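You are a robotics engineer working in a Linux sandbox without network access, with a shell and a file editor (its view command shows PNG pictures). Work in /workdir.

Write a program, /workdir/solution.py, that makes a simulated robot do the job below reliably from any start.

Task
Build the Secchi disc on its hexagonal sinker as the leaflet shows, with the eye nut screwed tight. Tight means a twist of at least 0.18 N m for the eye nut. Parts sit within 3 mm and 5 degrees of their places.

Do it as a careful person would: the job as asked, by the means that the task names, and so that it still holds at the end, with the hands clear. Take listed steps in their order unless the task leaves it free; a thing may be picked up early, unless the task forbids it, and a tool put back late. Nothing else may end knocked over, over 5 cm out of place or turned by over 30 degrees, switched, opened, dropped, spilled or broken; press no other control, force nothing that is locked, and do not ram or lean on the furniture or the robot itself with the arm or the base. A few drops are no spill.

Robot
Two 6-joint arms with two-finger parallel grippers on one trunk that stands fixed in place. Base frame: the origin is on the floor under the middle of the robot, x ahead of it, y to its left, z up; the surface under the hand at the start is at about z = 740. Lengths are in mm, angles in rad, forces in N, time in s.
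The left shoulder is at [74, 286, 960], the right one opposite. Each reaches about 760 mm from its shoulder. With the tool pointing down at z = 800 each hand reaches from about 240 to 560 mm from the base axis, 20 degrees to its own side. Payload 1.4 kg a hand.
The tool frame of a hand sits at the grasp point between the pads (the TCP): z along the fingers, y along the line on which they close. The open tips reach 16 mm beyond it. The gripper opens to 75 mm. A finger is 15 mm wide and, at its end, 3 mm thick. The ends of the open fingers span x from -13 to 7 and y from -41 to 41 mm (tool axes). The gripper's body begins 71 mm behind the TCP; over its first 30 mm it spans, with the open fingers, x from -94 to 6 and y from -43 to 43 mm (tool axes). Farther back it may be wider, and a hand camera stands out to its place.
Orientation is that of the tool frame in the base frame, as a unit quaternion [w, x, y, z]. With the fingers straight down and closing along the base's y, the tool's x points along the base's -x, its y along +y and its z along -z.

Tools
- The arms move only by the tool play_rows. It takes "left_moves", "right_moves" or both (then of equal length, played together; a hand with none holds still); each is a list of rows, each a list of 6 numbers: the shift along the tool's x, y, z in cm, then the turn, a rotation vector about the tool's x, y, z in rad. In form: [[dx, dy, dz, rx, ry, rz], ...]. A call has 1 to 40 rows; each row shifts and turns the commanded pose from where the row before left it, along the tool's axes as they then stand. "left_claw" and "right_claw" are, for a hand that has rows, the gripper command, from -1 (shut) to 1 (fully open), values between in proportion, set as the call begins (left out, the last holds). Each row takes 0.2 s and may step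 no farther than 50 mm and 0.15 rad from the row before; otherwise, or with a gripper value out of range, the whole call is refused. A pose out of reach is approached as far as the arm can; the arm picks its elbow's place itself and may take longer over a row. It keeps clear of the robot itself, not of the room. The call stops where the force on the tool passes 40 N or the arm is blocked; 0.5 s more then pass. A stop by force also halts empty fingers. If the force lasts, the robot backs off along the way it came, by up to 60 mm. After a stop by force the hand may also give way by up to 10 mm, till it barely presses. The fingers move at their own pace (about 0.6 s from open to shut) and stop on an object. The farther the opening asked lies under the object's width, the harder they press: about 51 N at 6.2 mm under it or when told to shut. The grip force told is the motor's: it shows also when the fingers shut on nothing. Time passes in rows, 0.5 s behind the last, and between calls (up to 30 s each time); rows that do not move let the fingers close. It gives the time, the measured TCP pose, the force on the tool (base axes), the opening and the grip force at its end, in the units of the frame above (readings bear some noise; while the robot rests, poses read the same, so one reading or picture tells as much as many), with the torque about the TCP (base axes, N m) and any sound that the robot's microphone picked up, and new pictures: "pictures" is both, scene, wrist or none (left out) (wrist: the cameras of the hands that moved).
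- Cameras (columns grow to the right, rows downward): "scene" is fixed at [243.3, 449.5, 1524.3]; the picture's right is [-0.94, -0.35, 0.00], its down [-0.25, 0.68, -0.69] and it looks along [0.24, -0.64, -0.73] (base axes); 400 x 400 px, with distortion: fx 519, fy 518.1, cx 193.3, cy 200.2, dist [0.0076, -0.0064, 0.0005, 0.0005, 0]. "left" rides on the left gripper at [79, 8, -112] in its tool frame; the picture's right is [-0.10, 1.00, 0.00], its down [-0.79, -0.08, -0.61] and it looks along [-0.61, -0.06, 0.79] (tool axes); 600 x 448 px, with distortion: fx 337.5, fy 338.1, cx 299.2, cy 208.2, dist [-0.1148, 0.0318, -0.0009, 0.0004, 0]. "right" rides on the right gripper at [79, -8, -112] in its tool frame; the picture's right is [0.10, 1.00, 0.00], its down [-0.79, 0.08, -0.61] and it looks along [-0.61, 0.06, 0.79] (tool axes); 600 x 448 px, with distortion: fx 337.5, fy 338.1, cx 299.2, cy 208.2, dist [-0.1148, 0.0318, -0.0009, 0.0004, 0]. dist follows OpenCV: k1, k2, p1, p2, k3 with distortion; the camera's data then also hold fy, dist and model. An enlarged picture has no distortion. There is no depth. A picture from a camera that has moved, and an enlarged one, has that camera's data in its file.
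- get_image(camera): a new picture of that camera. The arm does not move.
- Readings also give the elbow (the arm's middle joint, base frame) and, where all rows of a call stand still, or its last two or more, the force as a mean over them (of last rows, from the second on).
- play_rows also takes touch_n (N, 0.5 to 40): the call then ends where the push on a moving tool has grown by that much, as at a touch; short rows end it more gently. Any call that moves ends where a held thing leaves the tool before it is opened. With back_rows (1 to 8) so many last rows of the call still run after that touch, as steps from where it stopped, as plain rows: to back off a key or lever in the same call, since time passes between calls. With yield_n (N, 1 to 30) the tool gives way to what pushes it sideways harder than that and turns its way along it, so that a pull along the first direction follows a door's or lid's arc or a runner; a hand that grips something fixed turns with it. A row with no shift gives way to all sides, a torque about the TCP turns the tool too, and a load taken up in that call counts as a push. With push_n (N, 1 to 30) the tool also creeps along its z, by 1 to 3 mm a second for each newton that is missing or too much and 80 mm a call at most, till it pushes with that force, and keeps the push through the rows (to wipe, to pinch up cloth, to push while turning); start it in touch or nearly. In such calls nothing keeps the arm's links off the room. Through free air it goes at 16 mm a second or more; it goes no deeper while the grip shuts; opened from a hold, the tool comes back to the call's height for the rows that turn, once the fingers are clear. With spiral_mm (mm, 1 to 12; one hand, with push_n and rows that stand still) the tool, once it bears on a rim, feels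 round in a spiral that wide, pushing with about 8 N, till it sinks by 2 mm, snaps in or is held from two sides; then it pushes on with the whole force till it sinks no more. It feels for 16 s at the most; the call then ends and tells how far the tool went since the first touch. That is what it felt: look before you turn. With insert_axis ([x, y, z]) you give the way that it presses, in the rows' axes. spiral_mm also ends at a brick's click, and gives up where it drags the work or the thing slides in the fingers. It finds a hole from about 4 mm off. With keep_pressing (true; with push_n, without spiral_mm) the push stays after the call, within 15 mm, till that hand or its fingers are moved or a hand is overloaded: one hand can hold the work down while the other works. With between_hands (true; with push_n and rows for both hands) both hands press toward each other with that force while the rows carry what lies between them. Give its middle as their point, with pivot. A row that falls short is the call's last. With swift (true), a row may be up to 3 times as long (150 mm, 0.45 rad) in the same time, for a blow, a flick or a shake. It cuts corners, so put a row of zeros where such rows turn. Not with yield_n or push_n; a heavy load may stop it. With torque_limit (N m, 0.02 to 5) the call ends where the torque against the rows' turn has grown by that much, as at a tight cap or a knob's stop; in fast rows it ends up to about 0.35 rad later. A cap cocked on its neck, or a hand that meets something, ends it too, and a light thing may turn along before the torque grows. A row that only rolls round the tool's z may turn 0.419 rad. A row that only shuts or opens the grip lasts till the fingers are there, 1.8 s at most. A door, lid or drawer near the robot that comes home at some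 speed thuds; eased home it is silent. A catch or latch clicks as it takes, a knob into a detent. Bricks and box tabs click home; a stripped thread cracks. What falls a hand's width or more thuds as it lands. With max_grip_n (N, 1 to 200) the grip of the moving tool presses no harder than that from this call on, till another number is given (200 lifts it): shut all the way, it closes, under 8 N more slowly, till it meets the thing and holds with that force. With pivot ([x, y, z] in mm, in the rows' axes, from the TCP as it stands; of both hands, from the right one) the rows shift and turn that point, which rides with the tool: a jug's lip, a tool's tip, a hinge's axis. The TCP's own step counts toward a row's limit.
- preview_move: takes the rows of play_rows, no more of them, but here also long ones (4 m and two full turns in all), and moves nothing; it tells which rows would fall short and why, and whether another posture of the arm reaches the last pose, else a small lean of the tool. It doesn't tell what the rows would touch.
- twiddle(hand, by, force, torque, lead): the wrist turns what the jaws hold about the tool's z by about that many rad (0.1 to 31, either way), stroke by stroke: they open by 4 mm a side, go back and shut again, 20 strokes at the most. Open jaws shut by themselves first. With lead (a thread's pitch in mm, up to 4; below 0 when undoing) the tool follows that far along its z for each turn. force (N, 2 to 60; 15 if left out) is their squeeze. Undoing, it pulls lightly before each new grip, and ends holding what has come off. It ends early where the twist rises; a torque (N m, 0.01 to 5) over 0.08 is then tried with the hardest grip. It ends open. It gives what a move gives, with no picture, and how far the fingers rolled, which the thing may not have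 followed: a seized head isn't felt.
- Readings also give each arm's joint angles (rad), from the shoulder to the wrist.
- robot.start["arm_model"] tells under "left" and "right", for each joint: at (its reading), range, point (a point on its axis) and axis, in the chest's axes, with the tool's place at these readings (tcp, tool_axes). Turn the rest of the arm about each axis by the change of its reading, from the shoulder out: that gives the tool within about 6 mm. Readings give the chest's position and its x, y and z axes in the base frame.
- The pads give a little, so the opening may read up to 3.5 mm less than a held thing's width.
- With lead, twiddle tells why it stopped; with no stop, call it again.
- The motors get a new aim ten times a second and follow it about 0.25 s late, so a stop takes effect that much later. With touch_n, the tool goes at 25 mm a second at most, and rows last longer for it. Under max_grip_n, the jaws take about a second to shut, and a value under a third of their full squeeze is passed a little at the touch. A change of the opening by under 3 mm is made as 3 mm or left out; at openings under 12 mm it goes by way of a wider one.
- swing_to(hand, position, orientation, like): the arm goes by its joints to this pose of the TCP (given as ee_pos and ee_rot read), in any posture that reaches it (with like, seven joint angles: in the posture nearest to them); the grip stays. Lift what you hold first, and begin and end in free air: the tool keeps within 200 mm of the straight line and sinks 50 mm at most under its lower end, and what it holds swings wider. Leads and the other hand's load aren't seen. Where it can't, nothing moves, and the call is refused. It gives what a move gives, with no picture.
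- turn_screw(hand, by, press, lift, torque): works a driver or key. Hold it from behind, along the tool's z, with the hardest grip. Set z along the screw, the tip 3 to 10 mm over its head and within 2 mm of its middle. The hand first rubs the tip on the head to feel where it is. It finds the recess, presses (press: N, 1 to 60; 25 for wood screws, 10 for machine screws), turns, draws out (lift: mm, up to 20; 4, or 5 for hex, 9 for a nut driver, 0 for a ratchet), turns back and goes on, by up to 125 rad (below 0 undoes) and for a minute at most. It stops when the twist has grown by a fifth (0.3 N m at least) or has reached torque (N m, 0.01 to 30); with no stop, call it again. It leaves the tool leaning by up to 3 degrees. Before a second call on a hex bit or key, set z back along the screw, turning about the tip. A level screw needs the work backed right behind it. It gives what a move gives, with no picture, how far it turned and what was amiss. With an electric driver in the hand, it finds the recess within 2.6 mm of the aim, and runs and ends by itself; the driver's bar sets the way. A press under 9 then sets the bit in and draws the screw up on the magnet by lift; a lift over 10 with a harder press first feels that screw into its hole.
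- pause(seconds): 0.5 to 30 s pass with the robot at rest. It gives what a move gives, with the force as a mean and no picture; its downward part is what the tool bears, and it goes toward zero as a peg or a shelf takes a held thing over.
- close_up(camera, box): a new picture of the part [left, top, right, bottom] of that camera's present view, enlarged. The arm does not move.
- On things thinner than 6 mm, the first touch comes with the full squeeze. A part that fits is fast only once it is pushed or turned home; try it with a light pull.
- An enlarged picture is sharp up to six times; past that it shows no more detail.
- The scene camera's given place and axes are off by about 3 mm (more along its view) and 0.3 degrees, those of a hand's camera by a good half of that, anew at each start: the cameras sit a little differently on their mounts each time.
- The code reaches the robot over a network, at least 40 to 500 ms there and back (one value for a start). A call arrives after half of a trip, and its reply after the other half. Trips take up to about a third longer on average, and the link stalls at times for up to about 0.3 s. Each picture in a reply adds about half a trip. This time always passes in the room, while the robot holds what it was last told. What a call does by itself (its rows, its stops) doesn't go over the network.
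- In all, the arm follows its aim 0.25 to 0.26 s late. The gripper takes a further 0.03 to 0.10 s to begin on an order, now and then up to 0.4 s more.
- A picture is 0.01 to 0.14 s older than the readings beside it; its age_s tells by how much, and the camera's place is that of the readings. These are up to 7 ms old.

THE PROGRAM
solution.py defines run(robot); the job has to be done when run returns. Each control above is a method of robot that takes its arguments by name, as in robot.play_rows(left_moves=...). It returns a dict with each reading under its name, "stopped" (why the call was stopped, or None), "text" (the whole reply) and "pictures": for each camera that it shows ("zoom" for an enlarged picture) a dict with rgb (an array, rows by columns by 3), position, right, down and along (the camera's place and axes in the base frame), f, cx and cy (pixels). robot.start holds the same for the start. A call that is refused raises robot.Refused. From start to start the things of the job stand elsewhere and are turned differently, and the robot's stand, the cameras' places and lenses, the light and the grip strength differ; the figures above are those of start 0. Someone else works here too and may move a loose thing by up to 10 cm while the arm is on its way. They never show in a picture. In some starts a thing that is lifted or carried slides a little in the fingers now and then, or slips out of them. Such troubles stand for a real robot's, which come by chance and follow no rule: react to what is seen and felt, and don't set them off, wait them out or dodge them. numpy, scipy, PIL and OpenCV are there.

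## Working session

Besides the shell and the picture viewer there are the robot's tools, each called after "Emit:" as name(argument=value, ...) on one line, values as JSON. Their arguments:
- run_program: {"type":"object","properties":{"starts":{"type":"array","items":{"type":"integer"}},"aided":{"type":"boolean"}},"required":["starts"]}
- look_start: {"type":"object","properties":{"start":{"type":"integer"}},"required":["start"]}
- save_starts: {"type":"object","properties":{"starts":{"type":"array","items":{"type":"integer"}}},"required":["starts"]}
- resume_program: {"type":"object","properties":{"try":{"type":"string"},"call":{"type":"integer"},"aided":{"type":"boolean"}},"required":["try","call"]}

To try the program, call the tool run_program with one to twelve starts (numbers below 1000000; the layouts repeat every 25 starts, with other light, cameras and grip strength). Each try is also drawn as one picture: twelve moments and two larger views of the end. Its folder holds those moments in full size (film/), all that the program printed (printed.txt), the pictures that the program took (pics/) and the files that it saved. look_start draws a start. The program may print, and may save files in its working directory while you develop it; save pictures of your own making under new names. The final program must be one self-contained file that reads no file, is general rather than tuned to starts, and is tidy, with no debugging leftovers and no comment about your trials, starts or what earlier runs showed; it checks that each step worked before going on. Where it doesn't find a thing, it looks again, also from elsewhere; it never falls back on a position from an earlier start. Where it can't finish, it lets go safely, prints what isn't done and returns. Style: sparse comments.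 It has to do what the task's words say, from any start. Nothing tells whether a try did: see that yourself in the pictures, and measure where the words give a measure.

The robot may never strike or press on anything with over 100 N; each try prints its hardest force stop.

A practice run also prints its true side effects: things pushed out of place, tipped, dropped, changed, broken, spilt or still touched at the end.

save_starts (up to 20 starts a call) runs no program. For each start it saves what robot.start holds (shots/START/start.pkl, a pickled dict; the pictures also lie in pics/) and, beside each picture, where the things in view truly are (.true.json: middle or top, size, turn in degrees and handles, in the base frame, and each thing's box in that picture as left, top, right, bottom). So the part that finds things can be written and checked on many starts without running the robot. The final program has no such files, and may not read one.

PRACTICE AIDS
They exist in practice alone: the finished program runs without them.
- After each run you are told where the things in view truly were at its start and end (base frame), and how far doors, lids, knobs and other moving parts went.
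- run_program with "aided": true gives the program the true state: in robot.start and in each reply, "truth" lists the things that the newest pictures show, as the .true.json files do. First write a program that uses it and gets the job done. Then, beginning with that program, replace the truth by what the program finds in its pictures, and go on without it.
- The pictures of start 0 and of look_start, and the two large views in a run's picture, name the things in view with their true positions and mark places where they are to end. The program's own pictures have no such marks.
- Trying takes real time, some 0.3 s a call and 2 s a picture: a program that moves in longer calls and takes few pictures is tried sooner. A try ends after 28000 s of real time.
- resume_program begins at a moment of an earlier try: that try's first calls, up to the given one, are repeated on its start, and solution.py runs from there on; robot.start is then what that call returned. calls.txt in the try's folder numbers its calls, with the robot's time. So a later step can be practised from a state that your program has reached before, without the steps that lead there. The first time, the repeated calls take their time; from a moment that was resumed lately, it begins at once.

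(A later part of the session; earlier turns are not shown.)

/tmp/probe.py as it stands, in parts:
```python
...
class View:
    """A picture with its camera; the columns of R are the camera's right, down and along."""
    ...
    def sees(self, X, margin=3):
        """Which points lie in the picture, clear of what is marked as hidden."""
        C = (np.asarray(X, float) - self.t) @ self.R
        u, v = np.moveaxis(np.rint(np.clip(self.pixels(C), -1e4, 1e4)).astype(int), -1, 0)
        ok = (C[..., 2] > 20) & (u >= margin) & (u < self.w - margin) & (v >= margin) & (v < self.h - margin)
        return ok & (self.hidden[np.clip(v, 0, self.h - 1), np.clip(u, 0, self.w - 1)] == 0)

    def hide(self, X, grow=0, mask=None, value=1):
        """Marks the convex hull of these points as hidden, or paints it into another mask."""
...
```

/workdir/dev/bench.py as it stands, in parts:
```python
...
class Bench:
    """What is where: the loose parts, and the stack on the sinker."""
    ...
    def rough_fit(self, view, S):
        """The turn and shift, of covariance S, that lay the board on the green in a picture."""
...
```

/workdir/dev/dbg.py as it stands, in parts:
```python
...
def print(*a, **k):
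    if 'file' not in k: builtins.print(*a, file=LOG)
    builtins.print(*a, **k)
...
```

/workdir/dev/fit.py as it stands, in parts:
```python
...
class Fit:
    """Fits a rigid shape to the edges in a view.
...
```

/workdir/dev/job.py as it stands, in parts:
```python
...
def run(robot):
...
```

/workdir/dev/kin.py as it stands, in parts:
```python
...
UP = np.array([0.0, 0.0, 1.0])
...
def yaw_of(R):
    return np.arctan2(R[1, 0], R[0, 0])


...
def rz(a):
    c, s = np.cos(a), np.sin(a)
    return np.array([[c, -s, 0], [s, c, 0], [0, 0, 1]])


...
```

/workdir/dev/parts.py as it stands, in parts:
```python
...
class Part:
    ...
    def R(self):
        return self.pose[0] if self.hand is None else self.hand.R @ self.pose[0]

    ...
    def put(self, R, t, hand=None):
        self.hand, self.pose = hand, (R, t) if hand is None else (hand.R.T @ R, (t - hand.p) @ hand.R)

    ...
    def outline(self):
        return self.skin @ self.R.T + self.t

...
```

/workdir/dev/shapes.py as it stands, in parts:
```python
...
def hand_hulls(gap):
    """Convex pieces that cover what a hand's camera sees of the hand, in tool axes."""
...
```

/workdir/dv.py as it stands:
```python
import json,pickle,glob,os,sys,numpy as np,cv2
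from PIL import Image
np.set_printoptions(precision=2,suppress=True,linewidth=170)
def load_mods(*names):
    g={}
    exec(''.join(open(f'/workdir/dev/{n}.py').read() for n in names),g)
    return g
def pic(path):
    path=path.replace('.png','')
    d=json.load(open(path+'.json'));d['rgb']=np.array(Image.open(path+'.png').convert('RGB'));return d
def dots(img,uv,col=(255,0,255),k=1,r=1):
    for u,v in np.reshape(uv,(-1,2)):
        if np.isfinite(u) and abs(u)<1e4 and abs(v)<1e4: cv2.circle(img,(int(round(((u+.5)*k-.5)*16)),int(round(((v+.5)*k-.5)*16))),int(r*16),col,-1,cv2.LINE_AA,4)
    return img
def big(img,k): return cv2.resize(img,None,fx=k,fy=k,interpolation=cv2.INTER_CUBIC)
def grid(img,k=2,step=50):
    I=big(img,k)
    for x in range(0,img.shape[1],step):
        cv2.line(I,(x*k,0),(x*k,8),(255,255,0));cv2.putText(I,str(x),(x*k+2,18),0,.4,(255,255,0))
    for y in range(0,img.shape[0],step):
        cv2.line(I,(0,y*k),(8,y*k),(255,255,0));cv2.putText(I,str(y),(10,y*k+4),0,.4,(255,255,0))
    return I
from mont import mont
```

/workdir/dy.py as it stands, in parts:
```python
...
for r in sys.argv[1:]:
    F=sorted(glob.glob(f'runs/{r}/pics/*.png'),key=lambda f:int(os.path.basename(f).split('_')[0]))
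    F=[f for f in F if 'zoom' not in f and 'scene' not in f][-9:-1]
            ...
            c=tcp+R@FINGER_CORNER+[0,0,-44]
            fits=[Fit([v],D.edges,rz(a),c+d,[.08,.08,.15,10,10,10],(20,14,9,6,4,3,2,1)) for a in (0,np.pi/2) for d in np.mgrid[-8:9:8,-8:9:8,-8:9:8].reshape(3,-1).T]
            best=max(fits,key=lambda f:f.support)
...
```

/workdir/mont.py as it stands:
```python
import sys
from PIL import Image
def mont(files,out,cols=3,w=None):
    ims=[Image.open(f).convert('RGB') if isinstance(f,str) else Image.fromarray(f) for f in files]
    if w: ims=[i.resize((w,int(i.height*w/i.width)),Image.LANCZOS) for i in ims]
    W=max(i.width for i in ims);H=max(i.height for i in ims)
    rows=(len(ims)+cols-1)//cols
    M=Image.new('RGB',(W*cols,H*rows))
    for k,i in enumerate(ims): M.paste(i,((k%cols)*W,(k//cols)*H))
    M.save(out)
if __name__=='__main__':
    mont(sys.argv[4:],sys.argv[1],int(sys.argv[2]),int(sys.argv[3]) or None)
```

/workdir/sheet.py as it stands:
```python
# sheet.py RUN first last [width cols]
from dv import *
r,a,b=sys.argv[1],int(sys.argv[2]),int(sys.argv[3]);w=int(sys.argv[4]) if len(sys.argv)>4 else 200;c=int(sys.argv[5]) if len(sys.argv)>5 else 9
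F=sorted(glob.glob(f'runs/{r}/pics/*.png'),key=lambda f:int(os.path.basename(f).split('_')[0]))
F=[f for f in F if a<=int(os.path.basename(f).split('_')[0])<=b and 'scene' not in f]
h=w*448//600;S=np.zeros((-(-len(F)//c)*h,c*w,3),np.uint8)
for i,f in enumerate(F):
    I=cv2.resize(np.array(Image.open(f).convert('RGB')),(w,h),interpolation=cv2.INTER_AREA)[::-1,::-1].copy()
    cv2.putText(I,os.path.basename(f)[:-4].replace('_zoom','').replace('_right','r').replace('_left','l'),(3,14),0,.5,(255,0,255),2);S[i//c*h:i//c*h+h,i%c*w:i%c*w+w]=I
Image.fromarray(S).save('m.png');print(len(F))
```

View /workdir/m.png

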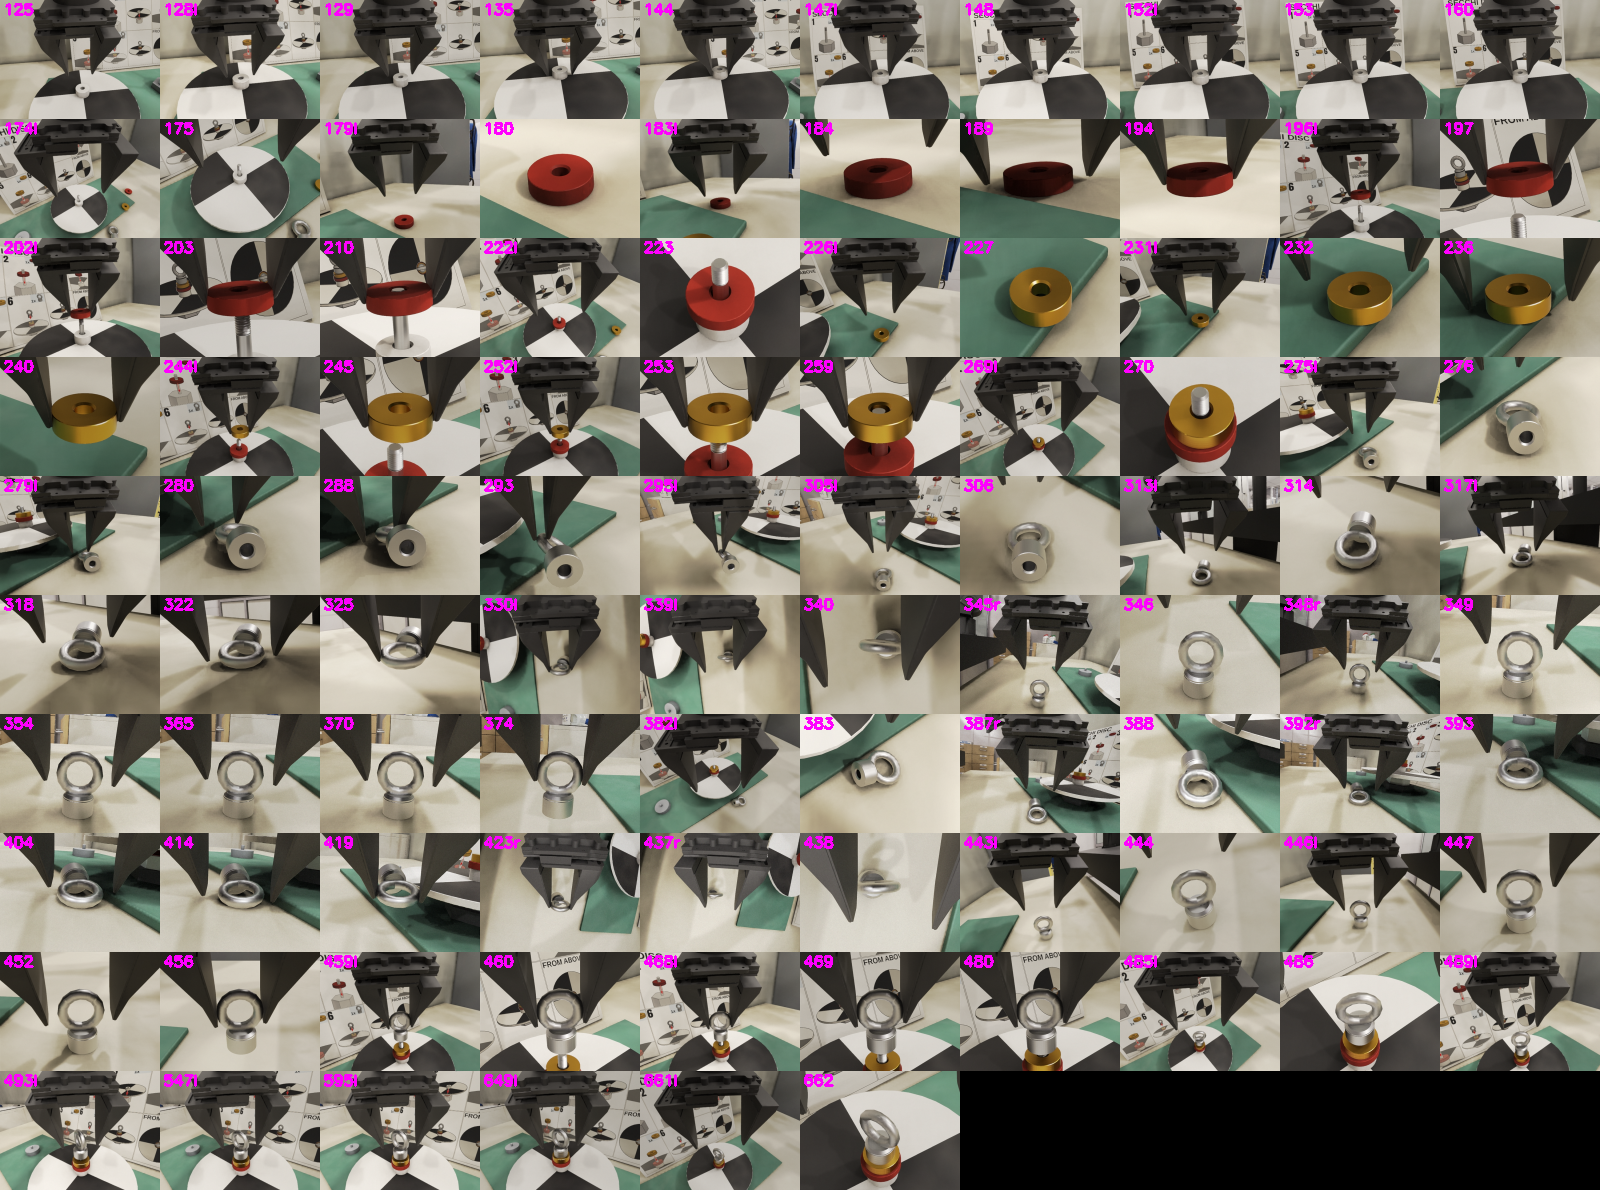

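```bash
cd /workdir && cat > dy2.py <<'E'
# disc yaw against the board in all full hand pictures of a final-build run.  dy2.py RUN first sx sy
from dv import *
g=load_mods('kin','cam','fit','shapes','parts','arm','bench');globals().update(g)
r,first,S=sys.argv[1],int(sys.argv[2]),np.array([float(sys.argv[3]),float(sys.argv[4]),748])
F=sorted(glob.glob(f'runs/{r}/pics/*.png'),key=lambda f:int(os.path.basename(f).split('_')[0]))
F=[f for f in F if 'zoom' not in f and 'scene' not in f and int(os.path.basename(f).split('_')[0])>=first]
B=Bench();B.disc.put(rz(.05),51*UP);B.stack=[B.cushions[0],B.disc];B.cushions[0].put(np.eye(3),34*UP);D=B.disc;out=[]
for f in F:
    v=View(pic(f));v.t=v.t-S;s=1 if 'left' in f else -1
    C=np.array([[-0.1*s,1,0],[-0.79,-0.08*s,-0.61],[-0.61,-0.06*s,0.79]]).T;u,_,vt=np.linalg.svd(C);R=v.R@(u@vt).T;tcp=v.t-R@[79,8*s,-112]
    for gap in (8,30,54,75):
        for h in hand_hulls(gap): v.hide(h@R.T+tcp,4)
    if v.sees(D.outline()).mean()<.35: continue
    cov=np.diag(np.square([.06,.06,.06,20,20,15]));x=B.rough_fit(v,cov);best=None
    for a in (-.08,0,.08):
        D.put(rz(a),51*UP);D.steady=True
        k=Fit(v,B.landmarks,np.eye(3),np.zeros(3),cov,(12,9,7,5,4,3,2,1.5,1),x)
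        if best is None or k.support>best.support: best=k
    R0,t0=best.R,best.t
    for _ in range(2):
        d=max((Fit(v,D.edges,R0@rz(a),t0+51*R0[:,2],[.02,.02,.15,3,3,3],(6,4,3,2,1,.7)) for a in(-.08,0,.08)),key=lambda k:k.support)
        D.put(R0.T@d.R,51*UP);k=Fit(v,B.landmarks,R0,t0,cov/4,(4,3,2,1.5,1));R0,t0=k.R,k.t
        D.steady=False;b=Fit(v,B.landmarks,R0,t0,np.diag(np.square([.004,.004,.05,2,2,1])),(4,3,2,1.5,1));D.steady=True;R0,t0=b.R,b.t
    if d.support>.55 and b.support>.45: out.append('%s %.1f (%.2f %.2f n%d)'%(os.path.basename(f)[:-4],np.degrees(yaw_of(R0.T@d.R)),d.support,b.support,b.count))
print(r,' | '.join(out))
E
export OMP_NUM_THREADS=1; python3 dy2.py 039_start262 170 492 80; sed -i 's/Fit(\[v\],/Fit(v,/g' dy.py; python3 dy.py 039_start262 039_start263 039_start260 039_start268 036_start237
```

```text
039_start262 174_left 2.8 (0.85 0.91 n113) | 196_left 2.6 (0.89 0.90 n57) | 202_left 2.9 (0.92 1.00 n59) | 222_left 2.9 (0.72 0.87 n94) | 244_left 2.8 (0.72 0.87 n75) | 252_left 3.9 (0.75 0.78 n67) | 269_left 2.8 (0.72 0.90 n94) | 305_left 2.8 (0.85 0.62 n45) | 330_left 2.3 (0.77 0.99 n41) | 339_left 2.3 (0.60 0.88 n59) | 459_left 2.9 (0.72 0.85 n74) | 468_left 2.9 (0.71 0.79 n73) | 485_left 3.0 (0.82 0.87 n97) | 489_left 2.8 (0.68 0.80 n78) | 493_left 2.8 (0.77 0.79 n77) | 547_left -0.4 (0.75 0.79 n78) | 595_left -1.6 (0.75 0.79 n76) | 649_left -4.3 (0.75 0.73 n77) | 661_left -4.8 (0.75 0.86 n97)
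039_start262 493_left 2.1 (0.77) | 547_left -1.2 (0.74) | 595_left -2.4 (0.75) | 649_left -4.9 (0.75)
039_start263 399_right 2.7 (0.70) | 450_right 0.1 (0.71) | 503_right -0.8 (0.72) | 551_right -1.7 (0.70)
039_start260 470_right 0.6 (0.71) | 515_right -1.6 (0.70) | 559_right -2.5 (0.72) | 605_right -1.6 (0.73)
039_start268 515_right 0.4 (0.75) | 573_right -1.4 (0.73) | 622_right -2.0 (0.73) | 680_right -2.1 (0.74) | 730_right -2.7 (0.74)
036_start237 489_left 2.0 (0.75) | 537_left -0.3 (0.79) | 586_left -0.8 (0.74) | 641_left -0.9 (0.71)
```

Emit:
run_program(starts=[271,272,273,274,275,276,277,278,279,281,282,284])

```text
start 271: the program ran to its end; ended at 835 s after 582 calls; force stops 0; side effects: none; picture: runs/040_start271/film.png
truly, at the start (base frame, mm): rubber cushion middle [516.0, -188.0, 752.0], turned -141.0 degrees; rubber cushion middle [384.0, 47.0, 751.0], turned -108.0 degrees; quartered disc middle [492.0, 140.0, 774.0], turned -90.0 degrees; brass collar middle [449.0, -14.0, 752.0], turned 18.0 degrees; eye nut middle [417.0, -127.0, 757.0], turned -153.0 degrees; clipboard middle [550.0, 750.0, 859.0], turned -90.0 degrees
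truly, at the end (base frame, mm): rubber cushion middle [492.0, -70.0, 810.0], turned -82.0 degrees; quartered disc middle [492.0, -70.0, 796.0], turned -90.0 degrees; brass collar middle [492.0, -70.0, 818.0], turned -13.0 degrees; eye nut middle [492.0, -70.0, 848.0], turned 83.0 degrees
The Secchi disc is built and its eye nut is tight.

start 272: the program ran to its end; ended at 713 s after 501 calls; force stops 0; side effects: none; picture: runs/040_start272/film.png
truly, at the start (base frame, mm): rubber cushion middle [452.0, -28.0, 752.0], turned -115.0 degrees; rubber cushion middle [491.0, 146.0, 752.0], turned -139.0 degrees; quartered disc middle [492.0, 290.0, 774.0], turned -90.0 degrees; brass collar middle [509.0, -133.0, 752.0], turned -166.0 degrees; eye nut middle [390.0, -42.0, 752.0], turned 67.0 degrees
truly, at the end (base frame, mm): rubber cushion middle [492.0, 80.0, 810.0], turned -103.0 degrees; quartered disc middle [492.0, 80.0, 796.0], turned -89.0 degrees; brass collar middle [492.0, 80.0, 818.0], turned -143.0 degrees; eye nut middle [492.0, 80.0, 848.0], turned 20.0 degrees; green work board middle [492.0, 130.0, 757.0], turned -90.0 degrees
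The Secchi disc is built and its eye nut is tight.

start 273: the program ran to its end; ended at 818 s after 546 calls; force stops 0; side effects: none; picture: runs/040_start273/film.png
truly, at the start (base frame, mm): rubber cushion middle [535.0, -207.0, 752.0], turned 120.0 degrees; rubber cushion middle [509.0, -265.0, 744.0], turned 175.0 degrees; quartered disc middle [592.0, 190.0, 774.0], turned -90.0 degrees; brass collar middle [490.0, -144.0, 752.0], turned 135.0 degrees; eye nut middle [514.0, -74.0, 757.0], turned 145.0 degrees; hexagonal sinker middle [592.0, -20.0, 791.0], turned -90.0 degrees; green work board middle [592.0, 30.0, 757.0], turned -90.0 degrees
truly, at the end (base frame, mm): rubber cushion middle [591.0, -20.0, 810.0], turned -168.0 degrees; quartered disc middle [591.0, -20.0, 796.0], turned -89.0 degrees; brass collar middle [591.0, -20.0, 818.0], turned 141.0 degrees; eye nut middle [591.0, -20.0, 848.0], turned 76.0 degrees
The Secchi disc is built and its eye nut is tight.

start 274: the program ran to its end; ended at 719 s after 547 calls; force stops 0; side effects: none; picture: runs/040_start274/film.png
truly, at the start (base frame, mm): rubber cushion middle [430.0, -91.0, 752.0], turned -152.0 degrees; rubber cushion middle [481.0, -258.0, 744.0], turned 60.0 degrees; quartered disc middle [492.0, 190.0, 774.0], turned -90.0 degrees; brass collar middle [436.0, -149.0, 752.0], turned -121.0 degrees; eye nut middle [502.0, -149.0, 757.0], turned 135.0 degrees; hexagonal sinker middle [492.0, -20.0, 791.0], turned -90.0 degrees; green work board middle [492.0, 30.0, 757.0], turned -90.0 degrees; secchi disc leaflet middle [692.0, -25.0, 883.0], turned -90.0 degrees
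truly, at the end (base frame, mm): rubber cushion middle [492.0, -20.0, 810.0], turned 30.0 degrees; quartered disc middle [491.0, -20.0, 796.0], turned -89.0 degrees; brass collar middle [492.0, -20.0, 818.0], turned -114.0 degrees; eye nut middle [492.0, -20.0, 848.0], turned -115.0 degrees
The Secchi disc is built and its eye nut is tight.

start 275: the program ran to its end; ended at 790 s after 520 calls; force stops 0; side effects: none; picture: runs/040_start275/film.png
truly, at the start (base frame, mm): rubber cushion middle [433.0, -44.0, 752.0], turned -78.0 degrees; rubber cushion middle [453.0, -218.0, 752.0], turned 125.0 degrees; quartered disc middle [492.0, 90.0, 774.0], turned -90.0 degrees; brass collar middle [504.0, -369.0, 744.0], turned 47.0 degrees; eye nut middle [451.0, -282.0, 757.0], turned -130.0 degrees; clipboard middle [550.0, 700.0, 859.0], turned -90.0 degrees
truly, at the end (base frame, mm): rubber cushion middle [491.0, -120.0, 782.0], turned -90.0 degrees; rubber cushion middle [491.0, -121.0, 810.0], turned 124.0 degrees; quartered disc middle [492.0, -121.0, 796.0], turned -92.0 degrees; brass collar middle [492.0, -121.0, 818.0], turned 78.0 degrees; eye nut middle [492.0, -120.0, 848.0], turned -106.0 degrees; hexagonal sinker middle [492.0, -120.0, 791.0], turned -92.0 degrees
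The Secchi disc is built and its eye nut is tight.

start 276: the program ran to its end; ended at 961 s after 981 calls; force stops 0; side effects: none; picture: runs/040_start276/film.png
truly, at the start (base frame, mm): rubber cushion middle [465.0, -197.0, 752.0], turned -29.0 degrees; rubber cushion middle [440.0, 65.0, 752.0], turned 110.0 degrees; quartered disc middle [492.0, 190.0, 774.0], turned -90.0 degrees; brass collar middle [396.0, -196.0, 752.0], turned 22.0 degrees; eye nut middle [484.0, -79.0, 757.0], turned -130.0 degrees; hexagonal sinker middle [492.0, -20.0, 791.0], turned -90.0 degrees; green work board middle [492.0, 30.0, 757.0], turned -90.0 degrees; secchi disc leaflet middle [699.0, 5.0, 883.0], turned -92.0 degrees
truly, at the end (base frame, mm): rubber cushion middle [491.0, -20.0, 810.0], turned -6.0 degrees; quartered disc middle [491.0, -20.0, 796.0], turned -88.0 degrees; brass collar middle [491.0, -20.0, 818.0], turned 35.0 degrees; eye nut middle [300.0, -100.0, 765.0], turned 30.0 degrees
Trying again: the eye nut keeps moving
Trying again: the eye nut keeps moving
Trying again: the eye nut keeps moving
Trying again: the eye nut keeps moving
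Trying again: the eye nut keeps moving
Trying again: the eye nut keeps moving
Trying again: the eye nut keeps moving
Trying again: the eye nut keeps moving
Trying again: the eye nut keeps moving
Trying again: the eye nut keeps moving
Trying again: the eye nut keeps moving
Trying again: the eye nut keeps moving
Trying again: the eye nut keeps moving
Trying again: the eye nut keeps moving
Trying again: the eye nut keeps moving
Trying again: the eye nut keeps moving
Trying again: the eye nut keeps moving
Trying again: the eye nut keeps moving
Trying again: the eye nut keeps moving
Trying again: the eye nut keeps moving
Trying again: the eye nut keeps moving
Trying again: the eye nut keeps moving
Trying again: the eye nut keeps moving
Trying again: the eye nut keeps moving
Trying again: the eye nut keeps moving
Trying again: the eye nut keeps moving
Trying again: the eye nut keeps moving
Trying again: the eye nut keeps moving
Trying again: the eye nut keeps moving
Trying again: the eye nut keeps moving
Trying again: the eye nut keeps moving
Trying again: the eye nut keeps moving
Trying again: the eye nut keeps moving
Trying again: the eye nut keeps moving
Not done: not on the sinker: eye nut
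Not done: the eye nut is not tight.

start 277: the program ran to its end; ended at 943 s after 703 calls; force stops 0; side effects: none; picture: runs/040_start277/film.png
truly, at the start (base frame, mm): rubber cushion middle [515.0, -196.0, 752.0], turned 14.0 degrees; rubber cushion middle [443.0, -158.0, 752.0], turned -108.0 degrees; quartered disc middle [492.0, 140.0, 774.0], turned -90.0 degrees; brass collar middle [393.0, -316.0, 744.0], turned 111.0 degrees; eye nut middle [449.0, -308.0, 749.0], turned -120.0 degrees; hexagonal sinker middle [492.0, -70.0, 791.0], turned -90.0 degrees; green work board middle [492.0, -20.0, 757.0], turned -90.0 degrees; secchi disc leaflet middle [699.0, -116.0, 883.0], turned -92.0 degrees
truly, at the end (base frame, mm): rubber cushion middle [492.0, -70.0, 810.0], turned 29.0 degrees; quartered disc middle [492.0, -70.0, 796.0], turned -89.0 degrees; brass collar middle [492.0, -70.0, 818.0], turned 134.0 degrees; eye nut middle [492.0, -70.0, 848.0], turned 81.0 degrees
Trying again: the fingers do not get to the eye nut
Trying again: the right hand was stopped on its way
The Secchi disc is built and its eye nut is tight.

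start 278: the program ran to its end; ended at 905 s after 637 calls; force stops 0; side effects: none; picture: runs/040_start278/film.png
truly, at the start (base frame, mm): rubber cushion middle [421.0, -27.0, 752.0], turned 103.0 degrees; rubber cushion middle [404.0, -102.0, 752.0], turned 47.0 degrees; quartered disc middle [492.0, 240.0, 774.0], turned -90.0 degrees; brass collar middle [554.0, -217.0, 744.0], turned -93.0 degrees; eye nut middle [481.0, -28.0, 757.0], turned 155.0 degrees; hexagonal sinker middle [492.0, 30.0, 791.0], turned -90.0 degrees; green work board middle [492.0, 80.0, 757.0], turned -90.0 degrees
truly, at the end (base frame, mm): rubber cushion middle [491.0, 30.0, 810.0], turned 60.0 degrees; quartered disc middle [491.0, 30.0, 796.0], turned -91.0 degrees; brass collar middle [491.0, 30.0, 818.0], turned -73.0 degrees; eye nut middle [492.0, 30.0, 848.0], turned -109.0 degrees
The Secchi disc is built and its eye nut is tight.

start 279: the program ran to its end; ended at 791 s after 562 calls; force stops 0; side effects: none; picture: runs/040_start279/film.png
truly, at the start (base frame, mm): rubber cushion middle [499.0, -189.0, 752.0], turned -174.0 degrees; rubber cushion middle [389.0, -170.0, 752.0], turned 71.0 degrees; quartered disc middle [492.0, 190.0, 774.0], turned -90.0 degrees; brass collar middle [524.0, -244.0, 749.0], turned 116.0 degrees; eye nut middle [408.0, -237.0, 753.0], turned 33.0 degrees; hexagonal sinker middle [492.0, -20.0, 791.0], turned -90.0 degrees; green work board middle [492.0, 30.0, 757.0], turned -90.0 degrees; secchi disc leaflet middle [698.0, 28.0, 883.0], turned -92.0 degrees
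truly, at the end (base frame, mm): rubber cushion middle [492.0, -20.0, 810.0], turned 72.0 degrees; quartered disc middle [492.0, -20.0, 796.0], turned -90.0 degrees; brass collar middle [492.0, -20.0, 818.0], turned -139.0 degrees; eye nut middle [492.0, -20.0, 848.0], turned -124.0 degrees
The Secchi disc is built and its eye nut is tight.

start 281: the program ran to its end; ended at 722 s after 576 calls; force stops 0; side effects: none; picture: runs/040_start281/film.png
truly, at the start (base frame, mm): rubber cushion middle [558.0, -368.0, 744.0], turned -14.0 degrees; rubber cushion middle [490.0, -37.0, 752.0], turned -122.0 degrees; quartered disc middle [542.0, 90.0, 774.0], turned -90.0 degrees; brass collar middle [433.0, -180.0, 751.0], turned 104.0 degrees; eye nut middle [554.0, -44.0, 757.0], turned -152.0 degrees; hexagonal sinker middle [542.0, -120.0, 791.0], turned -90.0 degrees; green work board middle [542.0, -70.0, 757.0], turned -90.0 degrees
truly, at the end (base frame, mm): rubber cushion middle [542.0, -120.0, 810.0], turned 16.0 degrees; quartered disc middle [542.0, -120.0, 796.0], turned -89.0 degrees; brass collar middle [542.0, -120.0, 818.0], turned 127.0 degrees; eye nut middle [542.0, -120.0, 848.0], turned 75.0 degrees
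The Secchi disc is built and its eye nut is tight.

start 282: the program ran to its end; ended at 852 s after 362 calls; force stops 0; side effects: none; picture: runs/040_start282/film.png
truly, at the start (base frame, mm): rubber cushion middle [515.0, -152.0, 752.0], turned -153.0 degrees; rubber cushion middle [384.0, -173.0, 751.0], turned 89.0 degrees; quartered disc middle [492.0, 190.0, 774.0], turned -90.0 degrees; brass collar middle [493.0, 66.0, 752.0], turned -103.0 degrees; eye nut middle [411.0, -253.0, 752.0], turned -21.0 degrees; hexagonal sinker middle [492.0, -20.0, 791.0], turned -90.0 degrees; green work board middle [492.0, 30.0, 757.0], turned -90.0 degrees; secchi disc leaflet middle [690.0, 34.0, 883.0], turned -89.0 degrees
truly, at the end (base frame, mm): rubber cushion middle [515.0, -152.0, 752.0], turned -153.0 degrees; rubber cushion middle [384.0, -173.0, 751.0], turned 89.0 degrees; quartered disc middle [492.0, 190.0, 774.0], turned -90.0 degrees; brass collar middle [493.0, 66.0, 752.0], turned -103.0 degrees; eye nut middle [411.0, -253.0, 752.0], turned -21.0 degrees
Trying again: the board was not found
Trying again: the board was not found
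Trying again: the board was not found
Trying again: the board was not found
Trying again: the board was not found
Trying again: the board was not found
Trying again: the board was not found
Trying again: the board was not found
Trying again: the board was not found
Trying again: the board was not found
Trying again: the board was not found
Trying again: the board was not found
Trying again: the board was not found
Trying again: the board was not found
Trying again: the board was not found
Trying again: the board was not found
Trying again: the board was not found
Trying again: the board was not found
Trying again: the board was not found
Trying again: the board was not found
Trying again: the board was not found
Trying again: the board was not found
Trying again: the board was not found
Trying again: the board was not found
Trying again: the board was not found
Trying again: the board was not found
Trying again: the board was not found
Trying again: the board was not found
Trying again: the board was not found
Trying again: the board was not found
Trying again: the board was not found
Trying again: the board was not found
Trying again: the board was not found
Trying again: the board was not found
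Trying again: the board was not found
Trying again: the board was not found
Trying again: the board was not found
Trying again: the board was not found
Trying again: the board was not found
Trying again: the board was not found
Not done: not on the sinker: disc, cushion, cushion, collar, eye nut
Not done: the eye nut is not tight.

start 284: the program ran to its end; ended at 960 s after 570 calls; force stops 0; side effects: none; picture: runs/040_start284/film.png
truly, at the start (base frame, mm): rubber cushion middle [601.0, -192.0, 750.0], turned -132.0 degrees; rubber cushion middle [482.0, -38.0, 752.0], turned 92.0 degrees; quartered disc middle [542.0, 240.0, 774.0], turned -90.0 degrees; brass collar middle [536.0, 114.0, 752.0], turned -2.0 degrees; eye nut middle [454.0, -85.0, 757.0], turned 1.0 degrees
truly, at the end (base frame, mm): rubber cushion middle [541.0, 30.0, 810.0], turned -38.0 degrees; quartered disc middle [541.0, 30.0, 796.0], turned -90.0 degrees; brass collar middle [542.0, 30.0, 818.0], turned -112.0 degrees; eye nut middle [542.0, 30.0, 848.0], turned -161.0 degrees
Trying again: the left hand was stopped on its way
The Secchi disc is built and its eye nut is tight.
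```

```bash
cd /workdir; python3 sheet.py 040_start282 0 40 400 4 && cp m.png m282.png; python3 sheet.py 040_start276 330 440 200 8
```

```text
15
51
```

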